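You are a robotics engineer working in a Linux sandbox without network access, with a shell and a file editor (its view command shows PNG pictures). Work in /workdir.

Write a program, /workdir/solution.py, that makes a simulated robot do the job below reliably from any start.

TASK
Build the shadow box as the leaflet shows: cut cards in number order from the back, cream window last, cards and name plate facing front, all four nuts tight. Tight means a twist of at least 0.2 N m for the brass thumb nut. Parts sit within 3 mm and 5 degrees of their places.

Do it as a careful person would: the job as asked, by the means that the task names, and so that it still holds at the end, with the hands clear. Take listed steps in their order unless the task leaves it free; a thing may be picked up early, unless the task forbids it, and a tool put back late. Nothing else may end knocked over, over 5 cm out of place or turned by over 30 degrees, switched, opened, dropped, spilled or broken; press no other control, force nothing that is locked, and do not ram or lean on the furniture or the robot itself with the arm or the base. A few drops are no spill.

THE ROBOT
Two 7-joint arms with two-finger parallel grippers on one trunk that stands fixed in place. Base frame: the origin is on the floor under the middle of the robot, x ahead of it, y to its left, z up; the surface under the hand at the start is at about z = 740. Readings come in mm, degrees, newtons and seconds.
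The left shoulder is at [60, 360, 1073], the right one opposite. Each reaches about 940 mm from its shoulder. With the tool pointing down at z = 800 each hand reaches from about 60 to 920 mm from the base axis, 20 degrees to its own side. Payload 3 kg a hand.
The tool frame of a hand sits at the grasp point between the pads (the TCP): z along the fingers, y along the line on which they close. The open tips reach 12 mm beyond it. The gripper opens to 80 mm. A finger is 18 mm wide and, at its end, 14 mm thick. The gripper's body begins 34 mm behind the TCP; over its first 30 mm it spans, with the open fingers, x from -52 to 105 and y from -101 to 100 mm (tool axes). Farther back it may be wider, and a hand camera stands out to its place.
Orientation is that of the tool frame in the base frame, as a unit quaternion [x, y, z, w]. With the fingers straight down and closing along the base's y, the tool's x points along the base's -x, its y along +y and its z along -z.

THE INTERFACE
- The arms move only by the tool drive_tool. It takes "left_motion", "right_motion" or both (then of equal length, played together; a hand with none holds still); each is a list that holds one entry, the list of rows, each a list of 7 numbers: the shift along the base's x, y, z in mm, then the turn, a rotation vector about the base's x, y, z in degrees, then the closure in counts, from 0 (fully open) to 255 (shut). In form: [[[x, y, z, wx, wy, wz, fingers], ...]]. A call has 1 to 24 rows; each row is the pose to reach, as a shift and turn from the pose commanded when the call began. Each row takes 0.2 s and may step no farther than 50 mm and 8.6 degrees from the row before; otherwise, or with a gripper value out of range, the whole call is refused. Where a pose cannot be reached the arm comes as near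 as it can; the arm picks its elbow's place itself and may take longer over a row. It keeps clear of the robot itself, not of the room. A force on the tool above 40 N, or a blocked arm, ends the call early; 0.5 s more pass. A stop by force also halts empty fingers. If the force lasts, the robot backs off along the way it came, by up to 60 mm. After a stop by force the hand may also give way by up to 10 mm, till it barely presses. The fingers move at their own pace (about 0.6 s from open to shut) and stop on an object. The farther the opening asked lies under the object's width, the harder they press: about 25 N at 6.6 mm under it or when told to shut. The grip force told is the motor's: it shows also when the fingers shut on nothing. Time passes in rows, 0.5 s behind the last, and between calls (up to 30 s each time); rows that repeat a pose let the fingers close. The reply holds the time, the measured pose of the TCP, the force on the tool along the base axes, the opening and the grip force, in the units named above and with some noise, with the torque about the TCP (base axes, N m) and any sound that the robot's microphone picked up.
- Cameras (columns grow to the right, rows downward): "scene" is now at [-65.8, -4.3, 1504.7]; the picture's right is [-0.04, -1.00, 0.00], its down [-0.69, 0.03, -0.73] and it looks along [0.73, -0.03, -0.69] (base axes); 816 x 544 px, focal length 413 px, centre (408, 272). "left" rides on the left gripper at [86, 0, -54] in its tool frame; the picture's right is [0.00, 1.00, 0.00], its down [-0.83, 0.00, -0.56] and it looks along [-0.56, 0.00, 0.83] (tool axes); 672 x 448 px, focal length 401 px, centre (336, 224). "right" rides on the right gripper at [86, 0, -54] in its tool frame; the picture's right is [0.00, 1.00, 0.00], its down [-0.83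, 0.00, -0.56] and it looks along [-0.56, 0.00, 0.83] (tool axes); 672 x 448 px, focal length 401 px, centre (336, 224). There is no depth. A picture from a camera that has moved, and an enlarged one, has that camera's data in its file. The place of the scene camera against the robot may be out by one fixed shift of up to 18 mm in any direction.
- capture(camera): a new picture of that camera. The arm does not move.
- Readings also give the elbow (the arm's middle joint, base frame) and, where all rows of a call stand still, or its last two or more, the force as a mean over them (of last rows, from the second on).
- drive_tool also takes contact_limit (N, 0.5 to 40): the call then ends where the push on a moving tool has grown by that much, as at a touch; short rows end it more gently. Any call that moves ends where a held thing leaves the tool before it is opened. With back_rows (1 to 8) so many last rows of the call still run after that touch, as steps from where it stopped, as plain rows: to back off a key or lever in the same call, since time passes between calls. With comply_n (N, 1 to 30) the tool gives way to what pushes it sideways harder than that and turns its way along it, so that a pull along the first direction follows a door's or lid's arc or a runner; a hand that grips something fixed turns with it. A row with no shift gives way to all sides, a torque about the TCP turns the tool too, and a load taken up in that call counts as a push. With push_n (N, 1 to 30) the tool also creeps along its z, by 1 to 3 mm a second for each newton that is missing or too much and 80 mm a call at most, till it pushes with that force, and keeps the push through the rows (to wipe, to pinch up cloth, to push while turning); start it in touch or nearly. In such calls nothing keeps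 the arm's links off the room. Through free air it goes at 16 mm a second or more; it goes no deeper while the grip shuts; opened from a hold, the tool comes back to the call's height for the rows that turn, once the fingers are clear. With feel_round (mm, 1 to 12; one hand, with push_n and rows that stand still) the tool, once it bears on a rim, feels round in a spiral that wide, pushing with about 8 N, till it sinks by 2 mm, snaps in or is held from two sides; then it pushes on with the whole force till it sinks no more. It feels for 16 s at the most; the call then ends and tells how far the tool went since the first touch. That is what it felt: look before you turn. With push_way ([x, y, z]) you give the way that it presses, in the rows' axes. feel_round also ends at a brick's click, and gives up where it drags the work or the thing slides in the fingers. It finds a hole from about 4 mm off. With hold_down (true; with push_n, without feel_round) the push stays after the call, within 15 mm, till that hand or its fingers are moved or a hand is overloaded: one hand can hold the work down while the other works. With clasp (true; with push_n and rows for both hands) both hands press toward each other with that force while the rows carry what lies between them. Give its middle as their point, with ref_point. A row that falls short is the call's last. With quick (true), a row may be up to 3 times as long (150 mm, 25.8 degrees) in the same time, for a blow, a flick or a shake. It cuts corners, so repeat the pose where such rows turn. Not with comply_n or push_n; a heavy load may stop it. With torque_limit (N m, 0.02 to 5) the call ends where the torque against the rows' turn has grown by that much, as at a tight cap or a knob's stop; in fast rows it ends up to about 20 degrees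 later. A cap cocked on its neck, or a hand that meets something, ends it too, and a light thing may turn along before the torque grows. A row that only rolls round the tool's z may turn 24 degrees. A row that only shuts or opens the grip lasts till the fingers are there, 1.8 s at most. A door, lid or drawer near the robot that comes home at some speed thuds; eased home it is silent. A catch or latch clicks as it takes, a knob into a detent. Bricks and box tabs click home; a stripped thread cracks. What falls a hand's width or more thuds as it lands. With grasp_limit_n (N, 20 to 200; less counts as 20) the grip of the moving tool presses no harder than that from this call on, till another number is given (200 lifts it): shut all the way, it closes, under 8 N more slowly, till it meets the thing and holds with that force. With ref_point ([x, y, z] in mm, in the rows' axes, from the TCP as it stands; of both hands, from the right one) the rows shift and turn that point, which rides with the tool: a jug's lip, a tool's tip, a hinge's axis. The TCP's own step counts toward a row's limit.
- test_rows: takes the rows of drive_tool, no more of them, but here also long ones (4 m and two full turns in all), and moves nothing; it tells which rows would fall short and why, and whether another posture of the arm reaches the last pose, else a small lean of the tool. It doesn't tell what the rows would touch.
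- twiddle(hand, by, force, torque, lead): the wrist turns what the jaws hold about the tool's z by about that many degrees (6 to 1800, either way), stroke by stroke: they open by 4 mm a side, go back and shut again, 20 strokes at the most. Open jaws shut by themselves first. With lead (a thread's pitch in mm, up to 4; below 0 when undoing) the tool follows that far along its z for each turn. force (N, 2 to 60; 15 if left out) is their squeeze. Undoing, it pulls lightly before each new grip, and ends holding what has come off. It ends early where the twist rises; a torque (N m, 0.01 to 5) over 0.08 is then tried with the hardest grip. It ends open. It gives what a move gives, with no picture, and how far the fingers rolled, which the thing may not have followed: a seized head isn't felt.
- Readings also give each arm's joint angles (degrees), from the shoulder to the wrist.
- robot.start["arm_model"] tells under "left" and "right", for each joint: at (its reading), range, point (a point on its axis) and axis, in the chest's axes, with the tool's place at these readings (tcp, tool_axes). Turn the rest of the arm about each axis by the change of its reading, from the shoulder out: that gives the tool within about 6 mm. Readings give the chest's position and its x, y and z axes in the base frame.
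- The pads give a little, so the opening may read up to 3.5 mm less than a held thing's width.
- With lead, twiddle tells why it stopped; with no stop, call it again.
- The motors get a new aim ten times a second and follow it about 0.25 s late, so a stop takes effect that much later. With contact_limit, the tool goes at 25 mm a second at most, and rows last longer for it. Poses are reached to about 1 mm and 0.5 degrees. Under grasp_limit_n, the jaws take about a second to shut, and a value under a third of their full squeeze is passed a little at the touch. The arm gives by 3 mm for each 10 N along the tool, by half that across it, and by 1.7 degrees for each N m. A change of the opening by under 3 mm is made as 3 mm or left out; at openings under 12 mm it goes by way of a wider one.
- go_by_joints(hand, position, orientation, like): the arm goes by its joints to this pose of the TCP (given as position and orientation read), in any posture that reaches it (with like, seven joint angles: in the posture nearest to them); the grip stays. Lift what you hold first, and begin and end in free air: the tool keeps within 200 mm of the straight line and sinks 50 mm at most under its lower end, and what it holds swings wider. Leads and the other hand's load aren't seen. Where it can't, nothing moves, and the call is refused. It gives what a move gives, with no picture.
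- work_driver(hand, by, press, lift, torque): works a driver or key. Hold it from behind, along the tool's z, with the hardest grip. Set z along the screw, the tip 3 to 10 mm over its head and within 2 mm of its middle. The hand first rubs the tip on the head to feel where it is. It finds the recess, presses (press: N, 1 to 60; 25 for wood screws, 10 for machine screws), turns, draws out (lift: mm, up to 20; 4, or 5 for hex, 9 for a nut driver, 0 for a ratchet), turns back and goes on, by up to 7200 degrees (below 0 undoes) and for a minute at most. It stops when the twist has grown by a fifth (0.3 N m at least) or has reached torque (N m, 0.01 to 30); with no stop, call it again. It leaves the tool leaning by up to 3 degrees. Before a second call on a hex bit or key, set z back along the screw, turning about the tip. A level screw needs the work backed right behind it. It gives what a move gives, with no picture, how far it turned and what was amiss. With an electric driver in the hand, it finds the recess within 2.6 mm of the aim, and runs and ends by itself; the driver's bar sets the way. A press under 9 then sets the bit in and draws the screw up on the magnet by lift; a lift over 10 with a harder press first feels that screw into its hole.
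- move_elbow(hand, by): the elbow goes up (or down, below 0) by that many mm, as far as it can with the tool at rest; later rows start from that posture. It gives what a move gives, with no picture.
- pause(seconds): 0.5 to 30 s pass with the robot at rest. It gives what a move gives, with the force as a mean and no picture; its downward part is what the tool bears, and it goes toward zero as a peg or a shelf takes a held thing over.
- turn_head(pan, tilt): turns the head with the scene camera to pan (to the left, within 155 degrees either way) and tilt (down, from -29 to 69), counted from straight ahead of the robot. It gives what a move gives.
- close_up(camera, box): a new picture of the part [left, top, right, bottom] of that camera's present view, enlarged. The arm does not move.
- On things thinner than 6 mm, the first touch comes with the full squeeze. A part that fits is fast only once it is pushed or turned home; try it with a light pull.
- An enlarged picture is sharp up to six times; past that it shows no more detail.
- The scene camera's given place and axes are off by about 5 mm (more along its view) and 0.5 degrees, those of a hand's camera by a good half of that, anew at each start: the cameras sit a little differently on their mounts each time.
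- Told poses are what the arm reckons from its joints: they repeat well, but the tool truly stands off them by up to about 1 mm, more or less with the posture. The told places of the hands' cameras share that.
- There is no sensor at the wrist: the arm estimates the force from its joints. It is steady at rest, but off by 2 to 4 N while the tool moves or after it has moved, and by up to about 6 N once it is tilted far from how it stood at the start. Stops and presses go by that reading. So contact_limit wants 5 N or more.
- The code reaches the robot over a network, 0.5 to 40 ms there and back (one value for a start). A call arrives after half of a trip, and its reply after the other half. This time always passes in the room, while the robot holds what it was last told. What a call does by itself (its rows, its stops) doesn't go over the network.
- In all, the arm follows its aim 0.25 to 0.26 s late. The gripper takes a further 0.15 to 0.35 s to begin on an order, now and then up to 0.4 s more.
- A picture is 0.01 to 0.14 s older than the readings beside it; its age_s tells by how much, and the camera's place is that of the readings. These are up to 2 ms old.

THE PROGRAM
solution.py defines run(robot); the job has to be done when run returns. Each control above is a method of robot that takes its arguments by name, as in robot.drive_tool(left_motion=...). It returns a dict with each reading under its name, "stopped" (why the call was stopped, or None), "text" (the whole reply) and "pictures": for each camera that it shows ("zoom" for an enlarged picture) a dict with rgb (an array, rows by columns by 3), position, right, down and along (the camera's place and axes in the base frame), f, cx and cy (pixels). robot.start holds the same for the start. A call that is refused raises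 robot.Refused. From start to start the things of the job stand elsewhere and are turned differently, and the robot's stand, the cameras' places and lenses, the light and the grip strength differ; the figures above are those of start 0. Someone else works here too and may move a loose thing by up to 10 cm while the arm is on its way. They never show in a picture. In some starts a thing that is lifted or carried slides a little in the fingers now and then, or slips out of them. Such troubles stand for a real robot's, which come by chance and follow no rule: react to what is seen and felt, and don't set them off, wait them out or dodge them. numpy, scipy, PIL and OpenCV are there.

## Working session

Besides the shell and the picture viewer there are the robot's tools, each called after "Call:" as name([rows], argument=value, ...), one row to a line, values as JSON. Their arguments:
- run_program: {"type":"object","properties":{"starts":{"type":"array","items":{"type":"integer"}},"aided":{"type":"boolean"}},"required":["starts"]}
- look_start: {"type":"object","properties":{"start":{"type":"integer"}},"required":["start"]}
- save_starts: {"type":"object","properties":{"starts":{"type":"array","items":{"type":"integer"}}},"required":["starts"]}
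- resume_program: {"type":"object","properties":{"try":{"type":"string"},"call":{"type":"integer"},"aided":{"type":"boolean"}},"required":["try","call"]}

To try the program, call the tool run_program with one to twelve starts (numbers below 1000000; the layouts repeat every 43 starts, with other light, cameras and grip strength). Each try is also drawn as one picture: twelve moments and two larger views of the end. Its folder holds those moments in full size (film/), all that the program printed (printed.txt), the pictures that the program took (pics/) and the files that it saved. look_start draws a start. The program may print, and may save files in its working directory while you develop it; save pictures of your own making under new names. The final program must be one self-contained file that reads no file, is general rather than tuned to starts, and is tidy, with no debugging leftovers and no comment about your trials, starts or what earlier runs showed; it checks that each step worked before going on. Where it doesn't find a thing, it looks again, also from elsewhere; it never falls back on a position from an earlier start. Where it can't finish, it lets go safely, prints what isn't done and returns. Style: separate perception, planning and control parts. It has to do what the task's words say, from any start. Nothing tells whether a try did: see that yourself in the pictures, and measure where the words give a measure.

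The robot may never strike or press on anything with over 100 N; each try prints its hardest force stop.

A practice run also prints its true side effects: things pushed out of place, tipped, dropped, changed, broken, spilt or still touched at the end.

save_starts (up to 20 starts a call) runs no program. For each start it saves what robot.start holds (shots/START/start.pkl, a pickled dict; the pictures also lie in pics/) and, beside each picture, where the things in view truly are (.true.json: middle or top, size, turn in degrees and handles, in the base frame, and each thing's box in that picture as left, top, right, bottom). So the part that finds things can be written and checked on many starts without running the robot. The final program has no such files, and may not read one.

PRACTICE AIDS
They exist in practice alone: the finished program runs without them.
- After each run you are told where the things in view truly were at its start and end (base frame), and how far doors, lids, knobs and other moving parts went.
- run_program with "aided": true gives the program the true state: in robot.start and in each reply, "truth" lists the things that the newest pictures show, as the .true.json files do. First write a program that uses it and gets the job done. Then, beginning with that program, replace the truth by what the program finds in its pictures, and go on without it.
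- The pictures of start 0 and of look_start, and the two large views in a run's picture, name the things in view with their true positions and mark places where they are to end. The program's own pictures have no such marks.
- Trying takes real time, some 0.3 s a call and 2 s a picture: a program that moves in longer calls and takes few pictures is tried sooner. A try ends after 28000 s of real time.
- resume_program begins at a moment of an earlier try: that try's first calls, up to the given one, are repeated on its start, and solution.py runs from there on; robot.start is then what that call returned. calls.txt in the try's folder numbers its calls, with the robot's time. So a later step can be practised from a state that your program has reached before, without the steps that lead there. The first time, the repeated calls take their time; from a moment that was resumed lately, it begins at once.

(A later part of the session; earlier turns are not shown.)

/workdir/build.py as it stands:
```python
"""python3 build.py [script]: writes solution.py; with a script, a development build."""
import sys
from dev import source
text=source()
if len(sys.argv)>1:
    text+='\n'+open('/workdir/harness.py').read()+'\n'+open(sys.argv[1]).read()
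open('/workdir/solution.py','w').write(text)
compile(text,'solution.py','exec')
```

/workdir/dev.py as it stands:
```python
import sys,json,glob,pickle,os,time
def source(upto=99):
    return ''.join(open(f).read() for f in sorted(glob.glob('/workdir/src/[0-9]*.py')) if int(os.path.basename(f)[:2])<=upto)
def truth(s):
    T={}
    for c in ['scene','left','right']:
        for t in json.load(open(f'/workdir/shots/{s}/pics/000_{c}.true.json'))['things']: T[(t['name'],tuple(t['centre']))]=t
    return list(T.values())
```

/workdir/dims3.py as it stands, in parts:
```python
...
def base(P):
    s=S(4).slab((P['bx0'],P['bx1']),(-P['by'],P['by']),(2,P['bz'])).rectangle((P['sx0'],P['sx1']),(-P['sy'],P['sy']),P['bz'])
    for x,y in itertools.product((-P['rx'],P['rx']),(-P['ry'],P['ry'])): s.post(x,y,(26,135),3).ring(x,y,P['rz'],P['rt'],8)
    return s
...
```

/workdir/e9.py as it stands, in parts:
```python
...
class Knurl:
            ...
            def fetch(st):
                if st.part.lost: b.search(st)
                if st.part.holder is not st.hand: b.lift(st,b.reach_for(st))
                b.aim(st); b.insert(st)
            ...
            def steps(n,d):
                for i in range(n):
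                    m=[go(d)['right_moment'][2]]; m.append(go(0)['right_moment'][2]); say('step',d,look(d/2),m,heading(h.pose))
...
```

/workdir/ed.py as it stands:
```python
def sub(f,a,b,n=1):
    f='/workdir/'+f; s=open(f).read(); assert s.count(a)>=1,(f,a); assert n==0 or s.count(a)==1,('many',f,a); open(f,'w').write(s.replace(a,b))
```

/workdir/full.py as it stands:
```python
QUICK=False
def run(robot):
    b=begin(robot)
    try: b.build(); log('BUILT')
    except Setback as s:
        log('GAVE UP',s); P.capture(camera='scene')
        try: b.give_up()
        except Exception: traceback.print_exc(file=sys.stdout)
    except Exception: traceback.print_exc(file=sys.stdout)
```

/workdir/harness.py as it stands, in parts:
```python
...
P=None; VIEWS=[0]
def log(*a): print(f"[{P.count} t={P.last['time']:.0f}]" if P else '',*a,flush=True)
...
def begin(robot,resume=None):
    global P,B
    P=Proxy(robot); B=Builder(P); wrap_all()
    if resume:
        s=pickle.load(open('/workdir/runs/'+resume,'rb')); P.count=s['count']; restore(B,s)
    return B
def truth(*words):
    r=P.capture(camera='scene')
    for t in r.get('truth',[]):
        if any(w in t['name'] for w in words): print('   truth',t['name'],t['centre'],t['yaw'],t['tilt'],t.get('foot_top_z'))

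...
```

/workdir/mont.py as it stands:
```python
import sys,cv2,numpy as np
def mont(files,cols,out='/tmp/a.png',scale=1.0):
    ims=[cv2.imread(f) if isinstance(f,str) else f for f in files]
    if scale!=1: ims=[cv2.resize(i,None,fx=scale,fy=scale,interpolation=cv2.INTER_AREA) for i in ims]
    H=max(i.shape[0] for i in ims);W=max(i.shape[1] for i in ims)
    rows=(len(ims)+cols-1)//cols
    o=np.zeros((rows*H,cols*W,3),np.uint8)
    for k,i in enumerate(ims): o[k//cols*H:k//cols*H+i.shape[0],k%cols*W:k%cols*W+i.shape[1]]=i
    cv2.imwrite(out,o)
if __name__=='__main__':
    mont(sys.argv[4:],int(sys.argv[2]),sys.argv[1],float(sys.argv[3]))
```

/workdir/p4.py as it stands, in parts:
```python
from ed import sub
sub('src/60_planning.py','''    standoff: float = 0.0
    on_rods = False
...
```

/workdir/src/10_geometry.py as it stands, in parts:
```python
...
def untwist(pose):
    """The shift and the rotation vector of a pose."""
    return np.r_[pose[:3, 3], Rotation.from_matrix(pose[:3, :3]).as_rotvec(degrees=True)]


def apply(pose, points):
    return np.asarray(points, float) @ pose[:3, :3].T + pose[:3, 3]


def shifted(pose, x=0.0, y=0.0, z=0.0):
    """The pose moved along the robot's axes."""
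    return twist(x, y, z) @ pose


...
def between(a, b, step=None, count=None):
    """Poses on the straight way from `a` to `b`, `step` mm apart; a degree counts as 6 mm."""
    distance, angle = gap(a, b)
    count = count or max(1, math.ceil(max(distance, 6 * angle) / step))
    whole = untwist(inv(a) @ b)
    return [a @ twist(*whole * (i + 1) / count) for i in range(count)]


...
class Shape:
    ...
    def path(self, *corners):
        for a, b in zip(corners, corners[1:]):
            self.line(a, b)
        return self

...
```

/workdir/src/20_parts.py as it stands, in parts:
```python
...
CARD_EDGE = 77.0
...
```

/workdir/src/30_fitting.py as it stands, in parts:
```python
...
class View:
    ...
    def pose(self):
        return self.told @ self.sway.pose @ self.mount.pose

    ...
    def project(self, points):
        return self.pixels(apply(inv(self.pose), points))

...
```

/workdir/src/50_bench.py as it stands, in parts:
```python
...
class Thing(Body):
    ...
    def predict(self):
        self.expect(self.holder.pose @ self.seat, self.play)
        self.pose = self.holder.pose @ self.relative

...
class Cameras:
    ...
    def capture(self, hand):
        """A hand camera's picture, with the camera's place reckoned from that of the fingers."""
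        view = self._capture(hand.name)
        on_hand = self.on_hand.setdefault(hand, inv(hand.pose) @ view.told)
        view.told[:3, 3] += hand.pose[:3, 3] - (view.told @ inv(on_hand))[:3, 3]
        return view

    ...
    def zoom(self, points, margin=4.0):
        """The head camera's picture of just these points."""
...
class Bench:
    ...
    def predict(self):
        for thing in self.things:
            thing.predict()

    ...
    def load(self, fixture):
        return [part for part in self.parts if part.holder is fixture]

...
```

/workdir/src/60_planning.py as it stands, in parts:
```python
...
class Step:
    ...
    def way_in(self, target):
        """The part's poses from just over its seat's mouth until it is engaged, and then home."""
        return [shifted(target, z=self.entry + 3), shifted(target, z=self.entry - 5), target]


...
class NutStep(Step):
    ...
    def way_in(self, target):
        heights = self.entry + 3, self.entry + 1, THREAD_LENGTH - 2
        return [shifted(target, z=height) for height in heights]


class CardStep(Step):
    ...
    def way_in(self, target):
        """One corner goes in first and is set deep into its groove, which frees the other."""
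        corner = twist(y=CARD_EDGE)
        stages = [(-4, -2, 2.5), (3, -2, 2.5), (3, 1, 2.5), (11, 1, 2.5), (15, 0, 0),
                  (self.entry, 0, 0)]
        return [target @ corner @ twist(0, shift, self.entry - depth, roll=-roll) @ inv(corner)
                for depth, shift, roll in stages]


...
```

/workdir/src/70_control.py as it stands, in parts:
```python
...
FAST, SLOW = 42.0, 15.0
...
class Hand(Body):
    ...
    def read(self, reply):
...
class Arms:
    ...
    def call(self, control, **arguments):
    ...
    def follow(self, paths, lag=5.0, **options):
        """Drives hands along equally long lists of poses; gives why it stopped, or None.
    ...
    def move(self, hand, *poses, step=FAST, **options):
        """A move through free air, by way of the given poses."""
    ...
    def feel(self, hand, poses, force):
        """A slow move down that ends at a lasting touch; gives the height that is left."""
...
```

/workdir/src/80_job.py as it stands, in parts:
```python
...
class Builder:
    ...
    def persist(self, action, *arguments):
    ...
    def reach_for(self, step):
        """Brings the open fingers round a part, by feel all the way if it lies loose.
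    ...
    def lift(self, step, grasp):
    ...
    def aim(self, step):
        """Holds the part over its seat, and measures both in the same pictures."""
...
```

View /tmp/m1.png

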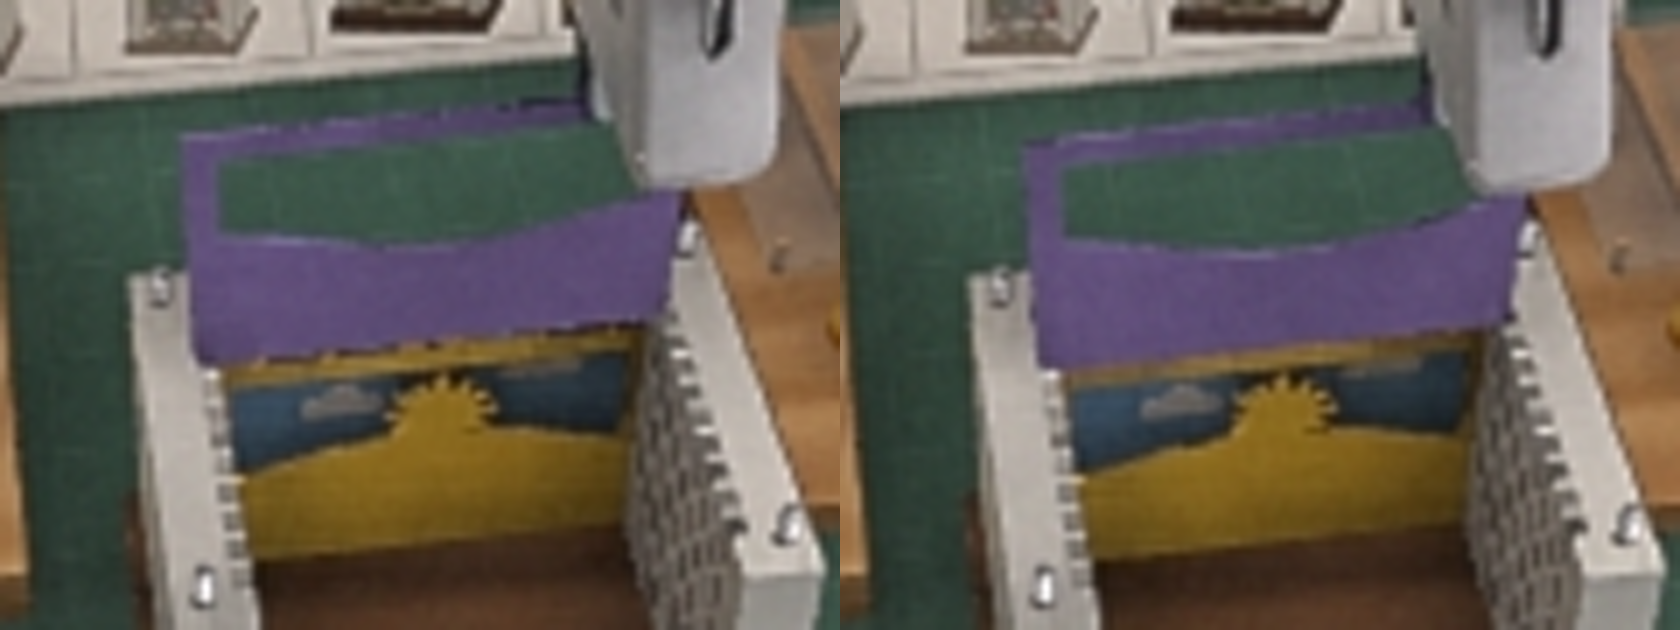

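```bash
cd /workdir; python3 - <<'EOF'
import pickle
s=pickle.load(open('runs/058_start35/v/0287_scene.pkl','rb'))['state']; print(s['count']); pickle.dump(s,open('runs/058_start35/mark_hover.pkl','wb'))
EOF
sed -n 283,292p runs/058_start35/calls.txt; cat > e14.py <<'EOF'
def run(robot):
    b=begin(robot,'058_start35/mark_hover.pkl'); step=b.steps[4]; arms=b.arms; hand=arms.left; part=step.part
    r=P.capture(camera='scene'); log(r['left_gripper_width'])
    truth('purple','yellow','base','side')
    try:
        b.aim(step)
        truth('purple')
        log('believed',apply(part.pose,(0,0,55.3)),untwist(part.pose))
        target=step.target(b.bench); path=step.way_in(target)
        c=apply(target,(0,CARD_EDGE,112))
        for k,p in enumerate(path[:5]):
            s=arms.follow({hand:between(hand.aim,p@inv(part.relative),3.0)},contact_limit=7)
            log(k,s,hand.force,hand.pose[:3,3])
            v=b.cameras.zoom([c],5); u=v.project([c])[0].astype(int)
            cv2.imwrite(f'c{k}.png',cv2.resize(v.image.astype(np.uint8)[u[1]-70:u[1]+70,u[0]-80:u[0]+80,::-1],None,fx=3.4,fy=3.4,interpolation=cv2.INTER_CUBIC))
            b.cameras.capture(hand)
            if s: break
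    except Exception: traceback.print_exc(file=sys.stdout)
EOF
python3 build.py e14.py
```

```text
287
283 503.9 s drive_tool
284 505.9 s drive_tool
285 507.4 s drive_tool
286 510.5 s drive_tool
287 510.5 s close_up
288 510.5 s capture
289 511.9 s drive_tool
290 514.0 s drive_tool
291 515.2 s drive_tool
292 515.2 s capture
```

Call:
resume_program(try="058_start35", call=288, aided=true)

```text
start 35: the program crashed; ended at 511 s after 1 calls; force stops 0; side effects: shadow card3 is still touched; picture: runs/059_start35/film.png
truly, at the start (base frame, mm): shadow box base middle [647.0, -138.0, 814.0], turned -79.0 degrees; grooved side middle [665.0, 22.0, 808.0], turned 90.0 degrees; grooved side middle [665.0, -519.0, 814.0], turned -90.0 degrees; blue cut card middle [737.0, 137.0, 807.0], turned -90.0 degrees; yellow cut card middle [572.0, 137.0, 807.0], turned -90.0 degrees; purple cut card middle [667.0, 137.0, 807.0], turned -90.0 degrees; teal cut card middle [785.0, 137.0, 807.0], turned -90.0 degrees; beige cut card middle [620.0, 137.0, 807.0], turned -90.0 degrees; brown cut card middle [714.0, 137.0, 807.0], turned -90.0 degrees; red cut card middle [549.0, 137.0, 807.0], turned -90.0 degrees; white cut card middle [643.0, 137.0, 807.0], turned -90.0 degrees; pink cut card middle [761.0, 137.0, 807.0], turned -90.0 degrees; green cut card middle [596.0, 137.0, 808.0], turned -90.0 degrees; cream window card middle [690.0, 137.0, 808.0], turned -90.0 degrees; clear top plate middle [713.0, -388.0, 784.0], turned -90.0 degrees; brass name plate middle [560.0, -388.0, 769.0], turned -90.0 degrees
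truly, at the end (base frame, mm): shadow box base middle [481.0, -140.0, 814.0], turned -90.0 degrees; grooved side middle [489.0, -55.0, 818.0], turned 90.0 degrees; grooved side middle [489.0, -223.0, 818.0], turned -90.0 degrees; blue cut card middle [544.0, -140.0, 817.0], turned -90.0 degrees; yellow cut card middle [533.0, -139.0, 817.0], turned -90.0 degrees; purple cut card middle [523.0, -138.0, 938.0], turned -90.0 degrees; teal cut card middle [785.0, 137.0, 807.0], turned -90.0 degrees; beige cut card middle [620.0, 137.0, 807.0], turned -90.0 degrees; brown cut card middle [709.0, 137.0, 807.0], turned -90.0 degrees; red cut card middle [549.0, 137.0, 807.0], turned -90.0 degrees; white cut card middle [643.0, 137.0, 807.0], turned -90.0 degrees; pink cut card middle [761.0, 137.0, 807.0], turned -90.0 degrees; green cut card middle [597.0, 137.0, 807.0], turned -90.0 degrees; cream window card middle [691.0, 137.0, 807.0], turned -90.0 degrees; clear top plate middle [713.0, -387.0, 784.0], turned -90.0 degrees; brass name plate middle [560.0, -388.0, 769.0], turned -90.0 degrees
Traceback (most recent call last):
  File "solution.py", line 2260, in run
    r=P.capture(camera='scene'); log(r['left_gripper_width'])
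                                     ~^^^^^^^^^^^^^^^^^^^^^^
KeyError: 'left_gripper_width'
```

```bash
cd /workdir; sed -i "s/    r=P.capture(camera='scene'); log(r\['left_gripper_width'\])/    arms.call('pause',seconds=0.5); log(hand.opening)/" e14.py; python3 build.py e14.py
```

```text
(no output)
```

Call:
resume_program(try="058_start35", call=288, aided=true)

```text
start 35: the program ran to its end; ended at 519 s after 18 calls; force stops 0; side effects: shadow card3 is still touched; picture: runs/060_start35/film.png
truly, at the start (base frame, mm): shadow box base middle [647.0, -138.0, 814.0], turned -79.0 degrees; grooved side middle [665.0, 22.0, 808.0], turned 90.0 degrees; grooved side middle [665.0, -519.0, 814.0], turned -90.0 degrees; blue cut card middle [737.0, 137.0, 807.0], turned -90.0 degrees; yellow cut card middle [572.0, 137.0, 807.0], turned -90.0 degrees; purple cut card middle [667.0, 137.0, 807.0], turned -90.0 degrees; teal cut card middle [785.0, 137.0, 807.0], turned -90.0 degrees; beige cut card middle [620.0, 137.0, 807.0], turned -90.0 degrees; brown cut card middle [714.0, 137.0, 807.0], turned -90.0 degrees; red cut card middle [549.0, 137.0, 807.0], turned -90.0 degrees; white cut card middle [643.0, 137.0, 807.0], turned -90.0 degrees; pink cut card middle [761.0, 137.0, 807.0], turned -90.0 degrees; green cut card middle [596.0, 137.0, 808.0], turned -90.0 degrees; cream window card middle [690.0, 137.0, 808.0], turned -90.0 degrees; clear top plate middle [713.0, -388.0, 784.0], turned -90.0 degrees; brass name plate middle [560.0, -388.0, 769.0], turned -90.0 degrees
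truly, at the end (base frame, mm): shadow box base middle [481.0, -140.0, 814.0], turned -90.0 degrees; grooved side middle [489.0, -55.0, 818.0], turned 90.0 degrees; grooved side middle [489.0, -223.0, 818.0], turned -90.0 degrees; blue cut card middle [544.0, -140.0, 817.0], turned -90.0 degrees; yellow cut card middle [533.0, -139.0, 817.0], turned -90.0 degrees; purple cut card middle [522.0, -136.0, 928.0], turned -90.0 degrees; teal cut card middle [785.0, 137.0, 807.0], turned -90.0 degrees; beige cut card middle [620.0, 137.0, 807.0], turned -90.0 degrees; brown cut card middle [709.0, 137.0, 807.0], turned -90.0 degrees; red cut card middle [549.0, 137.0, 807.0], turned -90.0 degrees; white cut card middle [643.0, 137.0, 807.0], turned -90.0 degrees; pink cut card middle [761.0, 137.0, 807.0], turned -90.0 degrees; green cut card middle [597.0, 137.0, 807.0], turned -90.0 degrees; cream window card middle [691.0, 137.0, 807.0], turned -90.0 degrees; clear top plate middle [713.0, -387.0, 784.0], turned -90.0 degrees; brass name plate middle [560.0, -388.0, 769.0], turned -90.0 degrees
[288 t=512] 1.2
   truth shadow box base [481.0, -140.0, 814.0] -90.0 0 [740.0, 889.0]
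   truth grooved side [489.0, -55.0, 818.0] 90.0 0 [762.0, 874.0]
   truth grooved side [489.0, -223.0, 818.0] -90.0 0 [762.0, 874.0]
   truth yellow cut card [533.0, -139.0, 817.0] -90.0 0 [762.0, 873.0]
   truth purple cut card [523.0, -138.0, 938.0] -90.0 0 [882.0, 994.0]
[292 t=513] track base () ['0291_scene', '0292_left'] 0.96 [ 489.18 -138.98   -0.12] moved [-0.78  0.42 -0.08] 0.2s
[292 t=513] measure ['0291_scene', '0292_left'] sway [-0.3  -0.36 -0.58] [-0.26  0.04  0.45]
       purple card 3 0.98 [-0.05  1.47 -0.84  0.6   0.16 -0.1 ]
       base 0.91 [ 0.19 -0.13  0.    0.    0.   -0.  ]
       left side 0.97 [-0.24  0.01  0.36 -0.01 -0.01  0.02]
       right side 0.96 [-0.17  0.26  0.17  0.03  0.06  0.05]
   truth purple cut card [523.0, -138.0, 938.0] -90.0 0 [882.0, 994.0]
[293 t=513] believed [ 522.76 -137.87  937.91] [ 522.6  -137.46  882.61    0.43    0.17    0.06]
[294 t=516] 0 None [-1.  -0.4  0.1] [ 522.5 -187.2  997.4]
[297 t=517] 1 None [-0.4 -0.1  0.5] [ 522.5 -187.8  991. ]
[300 t=518] 2 None [-0.9 -0.4  0.6] [ 522.3 -184.9  990.7]
[303 t=519] STOPPED drive_tool stopped in row 3 (left hand): the force on the tool changed by as much as was asked; the commanded pose now li [521.8, -186.1, 988.1] [380.0, -500.5, 999.8]
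[303 t=519] 3 stopped in row 3 (left hand): the force on the tool changed by as much as was asked; the commanded pose now lies on the row's line, as far along as the tool got [ 0.  -1.8  2.1] [ 521.8 -186.1  988.1]
```

```bash
cd /workdir; python3 mont.py /tmp/m1.png 4 0.85 runs/060_start35/c0.png runs/060_start35/c1.png runs/060_start35/c2.png runs/060_start35/c3.png; ls runs/060_start35/pics/*.png
```

```text
runs/060_start35/pics/328_left.png
runs/060_start35/pics/330_scene.png
runs/060_start35/pics/332_zoom.png
runs/060_start35/pics/333_left.png
runs/060_start35/pics/334_scene.png
runs/060_start35/pics/336_zoom.png
runs/060_start35/pics/337_left.png
runs/060_start35/pics/339_zoom.png
runs/060_start35/pics/340_left.png
runs/060_start35/pics/342_zoom.png
runs/060_start35/pics/343_left.png
runs/060_start35/pics/345_zoom.png
runs/060_start35/pics/346_left.png
```

View /tmp/m1.png

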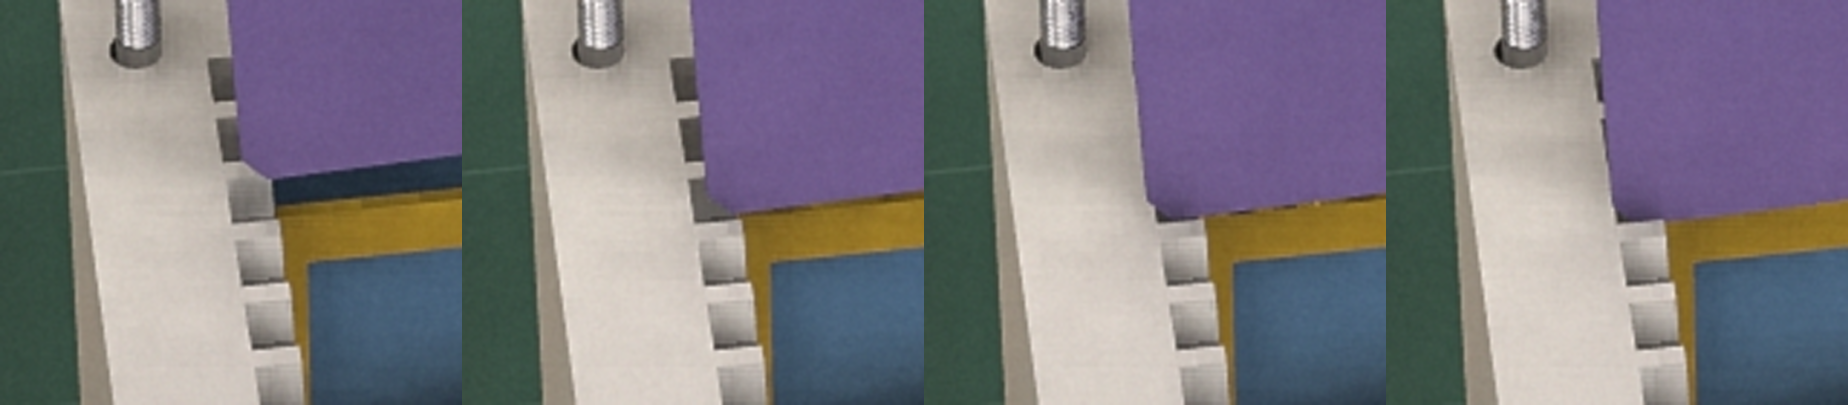

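```bash
cd /workdir; cat > ed1.py <<'EOF'
from ed import sub
sub('src/60_planning.py','''        stages = [(-4, -2, 2.5), (3, -2, 2.5), (3, 1, 2.5), (11, 1, 2.5), (15, 0, 0),
                  (self.entry, 0, 0)]''','''        stages = [(-4, -2, 3), (6.5, -2, 3), (6.5, 0.7, 3), (12, 0.7, 3), (16, 0, 0),
                  (self.entry, 0, 0)]''')
EOF
python3 ed1.py; cat > e14.py <<'EOF'
def trial(b,step,errs):
    arms=b.arms; hand=arms.left; part=step.part; out=[]
    for dx,dy,dz in errs:
        b.aim(step); rel=untwist(inv(part.seat)@part.relative)
        path=step.way_in(shifted(step.target(b.bench),dx,dy,dz))
        arms.move(hand,path[0]@inv(part.relative),step=SLOW); part.predict()
        miss=(apply(path[0],step.leads)-apply(part.pose,step.leads)).mean(axis=0)
        path=[shifted(pose,*np.round(miss[:2]))@inv(part.relative) for pose in path]
        left=arms.feel(hand,path[:-1],7); f=hand.force.copy()
        left2=arms.feel(hand,[shifted(path[-2],z=-25)],10) if left<2 else None
        out.append(f'{part.name} err {dx,dy,dz} inhand {rel} left {left:.1f} {left2} force {f} {hand.force} base {b.bench.base.pose[:2,3]}')
        arms.follow({hand:between(hand.aim,shifted(hand.aim,z=22 if left>2 else 55),10)})
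    return out
def run(robot):
    b=begin(robot,'058_start35/mark_hover.pkl'); out=[]
    b.arms.call('pause',seconds=0.5)
    errs=[(0,0,0),(0,1,0),(0,-1,0),(0,-2,0),(0,2,0),(1.5,0,0),(-1.5,0,0),(0,1,1.5),(0,-1.5,-1.5)]
    try:
        out+=trial(b,b.steps[4],errs); b.persist(b.install,b.steps[4])
        s=b.steps[7]; b.lift(s,b.reach_for(s)); out+=trial(b,s,errs); b.persist(b.install,s)
    except Exception: traceback.print_exc(file=sys.stdout)
    print(*out,sep='\n')
EOF
python3 build.py e14.py
```

```text
(no output)
```

Call:
resume_program(try="058_start35", call=288)

```text
start 35: the program ran to its end; ended at 615 s after 81 calls; force stops 0; side effects: shadow card6 is still touched; shadow card11 is still touched; picture: runs/061_start35/film.png
truly, at the start (base frame, mm): shadow box base middle [647.0, -138.0, 814.0], turned -79.0 degrees; grooved side middle [665.0, 22.0, 808.0], turned 90.0 degrees; grooved side middle [665.0, -519.0, 814.0], turned -90.0 degrees; blue cut card middle [737.0, 137.0, 807.0], turned -90.0 degrees; yellow cut card middle [572.0, 137.0, 807.0], turned -90.0 degrees; purple cut card middle [667.0, 137.0, 807.0], turned -90.0 degrees; teal cut card middle [785.0, 137.0, 807.0], turned -90.0 degrees; beige cut card middle [620.0, 137.0, 807.0], turned -90.0 degrees; brown cut card middle [714.0, 137.0, 807.0], turned -90.0 degrees; red cut card middle [549.0, 137.0, 807.0], turned -90.0 degrees; white cut card middle [643.0, 137.0, 807.0], turned -90.0 degrees; pink cut card middle [761.0, 137.0, 807.0], turned -90.0 degrees; green cut card middle [596.0, 137.0, 808.0], turned -90.0 degrees; cream window card middle [690.0, 137.0, 808.0], turned -90.0 degrees; clear top plate middle [713.0, -388.0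, 784.0], turned -90.0 degrees; brass name plate middle [560.0, -388.0, 769.0], turned -90.0 degrees
truly, at the end (base frame, mm): shadow box base middle [481.0, -140.0, 814.0], turned -90.0 degrees; grooved side middle [489.0, -55.0, 818.0], turned 90.0 degrees; grooved side middle [489.0, -223.0, 818.0], turned -90.0 degrees; blue cut card middle [544.0, -140.0, 817.0], turned -90.0 degrees; yellow cut card middle [533.0, -139.0, 817.0], turned -90.0 degrees; purple cut card middle [522.0, -139.0, 817.0], turned -90.0 degrees; teal cut card middle [785.0, 137.0, 807.0], turned -90.0 degrees; beige cut card middle [620.0, 137.0, 807.0], turned -90.0 degrees; brown cut card middle [709.0, 137.0, 807.0], turned -90.0 degrees; red cut card middle [549.0, 137.0, 807.0], turned -90.0 degrees; white cut card middle [643.0, 137.0, 807.0], turned -90.0 degrees; pink cut card middle [761.0, 137.0, 807.0], turned -90.0 degrees; green cut card middle [597.0, 137.0, 807.0], turned -90.0 degrees; cream window card middle [688.0, 137.0, 808.0], turned -90.0 degrees; clear top plate middle [713.0, -387.0, 784.0], turned -90.0 degrees; brass name plate middle [560.0, -388.0, 769.0], turned -90.0 degrees
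 left side 0.97 [-0.36 -0.07 -0.04  0.    0.05  0.01]
       right side 0.98 [ 0.33 -0.15 -0.14 -0.05 -0.03 -0.  ]
[362 t=606] MARK install4
[365 t=611] track rack () ['0364_scene', '0365_left'] 0.84 [667.16 137.38   0.01] moved [-0.57  0.1   0.02] 0.5s
[365 t=611] measure ['0364_scene', '0365_left'] sway [-0.26  0.55  0.57] [ 0.12 -0.14  0.74]
       brown card 6 0.99 [ 1.28 -0.07  0.18 -0.02 -0.85  0.04]
       rack 0.85 [-0.21 -0.15  0.    0.    0.   -0.  ]
       cream window 0.94 [ 0.35 -0.1   0.05  0.   -0.6  -0.11]
[367 t=614] feel limit 5 left 1.5 force [-0.7 -1.   3.3] at [708.9 189.2 875.1]
Traceback (most recent call last):
  File "solution.py", line 2277, in run
    s=b.steps[7]; b.lift(s,b.reach_for(s)); out+=trial(b,s,errs); b.persist(b.install,s)
                           ~~~~~~~~~~~^^^
  File "solution.py", line 1924, in reach_for
    raise Setback(f"another card leaned against the {part.name}")
<run_path>.Setback: another card leaned against the brown card 6
purple card 3 err (0, 0, 0) inhand [-0.23  1.9  -1.09  0.85  0.33 -0.19] left -0.1 0.02888839046488556 force [-0.5 -0.6  0.6] [-0.1  0.1  1.5] base [ 489.22 -138.97]
purple card 3 err (0, 1, 0) inhand [ 0.14  1.8  -1.57  0.8   0.17 -0.08] left -0.3 -0.20664424259564385 force [-0.2 -1.2  0.9] [ 0.5 -0.1  1.6] base [ 489.19 -139.06]
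purple card 3 err (0, -1, 0) inhand [-0.18  1.22 -1.12  0.36  0.18  0.  ] left 0.2 0.44631384361161963 force [-1.  -0.4  1.4] [ 1.5 -0.1  1.1] base [ 489.39 -139.09]
purple card 3 err (0, -2, 0) inhand [ 0.06  1.32 -1.35  0.51  0.2  -0.11] left -0.0 0.08126175513848466 force [-1.4 -2.   0.3] [-0.3 -1.   0.3] base [ 489.43 -139.11]
purple card 3 err (0, 2, 0) inhand [-0.2   2.67 -0.39  1.15  0.25 -0.03] left 0.5 0.030932679144598296 force [-0.8 -2.8 -0.2] [-2.1 -1.5  1.6] base [ 489.57 -139.11]
purple card 3 err (1.5, 0, 0) inhand [ 0.03  1.36 -1.1   0.42  0.17 -0.11] left 0.1 -0.08772312352334666 force [-0.9 -1.1  1.5] [-0.4 -2.1  1.3] base [ 489.45 -139.14]
purple card 3 err (-1.5, 0, 0) inhand [-0.31  1.36 -1.55  0.54  0.46 -0.17] left -0.6 0.04740830770469984 force [ 1.4 -1.5 -0.3] [-0.3 -1.2  1.8] base [ 489.61 -139.02]
purple card 3 err (0, 1, 1.5) inhand [ 0.05  1.37 -1.45  0.51  0.2  -0.15] left -0.2 0.08444566540561027 force [-0.7 -0.4  0.6] [-0.9  0.1  1.2] base [ 489.34 -139.03]
purple card 3 err (0, -1.5, -1.5) inhand [-0.16  1.41 -2.01  0.66  0.43  0.07] left -0.8 0.18720393793705625 force [ 0.  -0.8 -1. ] [-0.6 -1.6  1.7] base [ 489.33 -138.91]
```

```bash
cd /workdir; python3 - <<'EOF'
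s=open('e14.py').read()
s=s.replace("out+=trial(b,b.steps[4],errs); b.persist(b.install,b.steps[4])","b.persist(b.install,b.steps[4])")
s=s.replace("s=b.steps[7]; b.lift(s,b.reach_for(s));","s=b.steps[7]\n        def fetch(): b.lift(s,b.reach_for(s))\n        b.persist(fetch);")
open('e14.py','w').write(s)
EOF
python3 build.py e14.py
```

```text
(no output)
```

Call:
resume_program(try="058_start35", call=288)

```text
start 35: the program ran to its end; ended at 647 s after 106 calls; force stops 0; side effects: none; picture: runs/062_start35/film.png
truly, at the start (base frame, mm): shadow box base middle [647.0, -138.0, 814.0], turned -79.0 degrees; grooved side middle [665.0, 22.0, 808.0], turned 90.0 degrees; grooved side middle [665.0, -519.0, 814.0], turned -90.0 degrees; blue cut card middle [737.0, 137.0, 807.0], turned -90.0 degrees; yellow cut card middle [572.0, 137.0, 807.0], turned -90.0 degrees; purple cut card middle [667.0, 137.0, 807.0], turned -90.0 degrees; teal cut card middle [785.0, 137.0, 807.0], turned -90.0 degrees; beige cut card middle [620.0, 137.0, 807.0], turned -90.0 degrees; brown cut card middle [714.0, 137.0, 807.0], turned -90.0 degrees; red cut card middle [549.0, 137.0, 807.0], turned -90.0 degrees; white cut card middle [643.0, 137.0, 807.0], turned -90.0 degrees; pink cut card middle [761.0, 137.0, 807.0], turned -90.0 degrees; green cut card middle [596.0, 137.0, 808.0], turned -90.0 degrees; cream window card middle [690.0, 137.0, 808.0], turned -90.0 degrees; clear top plate middle [713.0, -388.0, 784.0], turned -90.0 degrees; brass name plate middle [560.0, -388.0, 769.0], turned -90.0 degrees
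truly, at the end (base frame, mm): shadow box base middle [481.0, -140.0, 814.0], turned -90.0 degrees; grooved side middle [489.0, -55.0, 818.0], turned 90.0 degrees; grooved side middle [489.0, -224.0, 818.0], turned -90.0 degrees; blue cut card middle [544.0, -140.0, 817.0], turned -90.0 degrees; yellow cut card middle [533.0, -139.0, 817.0], turned -90.0 degrees; purple cut card middle [522.0, -139.0, 817.0], turned -90.0 degrees; teal cut card middle [785.0, 137.0, 807.0], turned -90.0 degrees; beige cut card middle [620.0, 137.0, 807.0], turned -90.0 degrees; brown cut card middle [489.0, -140.0, 817.0], turned -90.0 degrees; red cut card middle [549.0, 137.0, 807.0], turned -90.0 degrees; white cut card middle [643.0, 137.0, 807.0], turned -90.0 degrees; pink cut card middle [761.0, 137.0, 807.0], turned -90.0 degrees; green cut card middle [597.0, 137.0, 807.0], turned -90.0 degrees; cream window card middle [687.0, 137.0, 808.0], turned -90.0 degrees; clear top plate middle [713.0, -387.0, 784.0], turned -90.0 degrees; brass name plate middle [560.0, -388.0, 769.0], turned -90.0 degrees
139.07   -0.16] moved [-0.31  0.07  0.01] 0.8s
[385 t=635] measure ['0384_scene', '0385_left'] sway [-0.15 -0.14 -0.91] [-0.43 -0.32  0.43]
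       brown card 6 0.98 [-0.55 -0.16  0.5  -0.17  0.12 -0.31]
       base 0.92 [ 0.23 -0.15  0.    0.    0.    0.01]
       left side 0.96 [ 0.29 -0.14 -0.02 -0.   -0.01 -0.  ]
       right side 0.96 [-0.28  0.48 -0.16 -0.12  0.02  0.18]
[387 t=640] feel limit 7 left 0.5 force [-1.4 -0.7  0.2] at [489.7 -86.8 969.3]
[388 t=644] feel limit 10.0 left 0.2 force [-0.4 -1.9  0.2] at [489.4 -86.5 873. ]
[393 t=647] track base () ['0392_scene', '0393_left'] 0.95 [ 489.38 -139.2    -0.14] moved [0.5  0.02 0.01] 0.9s
[393 t=647] measure ['0392_scene', '0393_left'] sway [-0.05  0.   -0.35] [-0.01 -0.35  0.51]
       brown card 6 0.93 [ 0.24 -0.08 -0.58  0.01 -0.11  0.18]
       base 0.87 [-0.25  0.08  0.    0.    0.    0.02]
       left side 0.98 [-0.34 -0.02 -0.29 -0.01 -0.   -0.01]
       right side 0.98 [ 0.39 -0.1  -0.07 -0.01 -0.02 -0.01]
[393 t=647] MARK install7
brown card 6 err (0, 0, 0) inhand [-0.01 -0.19  1.6   0.34  0.11 -0.09] left -0.9 -1.190566149416668 force [-1.2 -1.   1. ] [-0.4 -2.2  1.1] base [ 489.24 -139.31]
brown card 6 err (0, 1, 0) inhand [ 0.05  0.12  1.41  0.41  0.08 -0.08] left -0.3 -0.11426525974809465 force [-1.2 -1.8  0.2] [ 0.2 -0.1  0.6] base [ 489.44 -139.14]
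brown card 6 err (0, -1, 0) inhand [-0.16 -0.12  1.49  0.21  0.16 -0.19] left -0.1 -0.5151182955447666 force [-0.5 -0.7  1.4] [-1.9  0.4  0.2] base [ 489.32 -139.16]
brown card 6 err (0, -2, 0) inhand [0.19 0.17 1.35 0.4  0.1  0.04] left 0.0 -0.18689905593714684 force [0.1 0.7 0. ] [-0.2 -0.6  2.1] base [ 489.17 -139.17]
brown card 6 err (0, 2, 0) inhand [-0.15 -0.    1.47  0.27  0.17 -0.15] left -0.4 -0.18049003522617113 force [-0.1 -1.9  0. ] [-0.2 -1.4  1.2] base [ 489.38 -139.2 ]
brown card 6 err (1.5, 0, 0) inhand [-0.14 -1.35  1.9  -0.42  0.21  0.02] left 0.3 -0.2873768855730532 force [-0.2 -0.9  0.8] [-1.6 -1.3  0.7] base [ 489.25 -139.08]
brown card 6 err (-1.5, 0, 0) inhand [ 0.   -1.58  1.94 -0.41  0.18 -0.05] left 0.1 -0.7436795885515721 force [ 0.2 -0.8  1.7] [-0.2 -0.9  0.5] base [ 489.16 -139.15]
brown card 6 err (0, 1, 1.5) inhand [ 0.81 -1.68  2.17 -0.58 -0.53 -0.1 ] left 0.2 0.5308818020058652 force [-1.9 -1.1  1.2] [-1.4 -1.5  2.3] base [ 489.05 -139.2 ]
brown card 6 err (0, -1.5, -1.5) inhand [ 1.2  -1.89  2.03 -0.67 -0.72  0.06] left 0.4 -0.3962638488060293 force [-1.  -0.3 -0.2] [-1.6 -1.7  1. ] base [ 488.95 -139.14]
```

```bash
cd /workdir; python3 build.py; python3 lint.py | head -3; python3 build.py full.py; python3 -c "
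import random
random.seed(77); l=[random.randrange(1000,1000000) for _ in range(6)]; print(l,[x%43 for x in l])
l=[894688, 586131, 878220, 727953, 261771, 713634, 172674, 927529, 815780, 744740, 479572, 576242, 864882]; print([x%43 for x in l])"
```

```text
undefined: set()
[838933, 266005, 342737, 207899, 253175, 203511] [3, 7, 27, 37, 34, 35]
[30, 41, 31, 6, 30, 6, 29, 19, 27, 23, 36, 42, 23]
```

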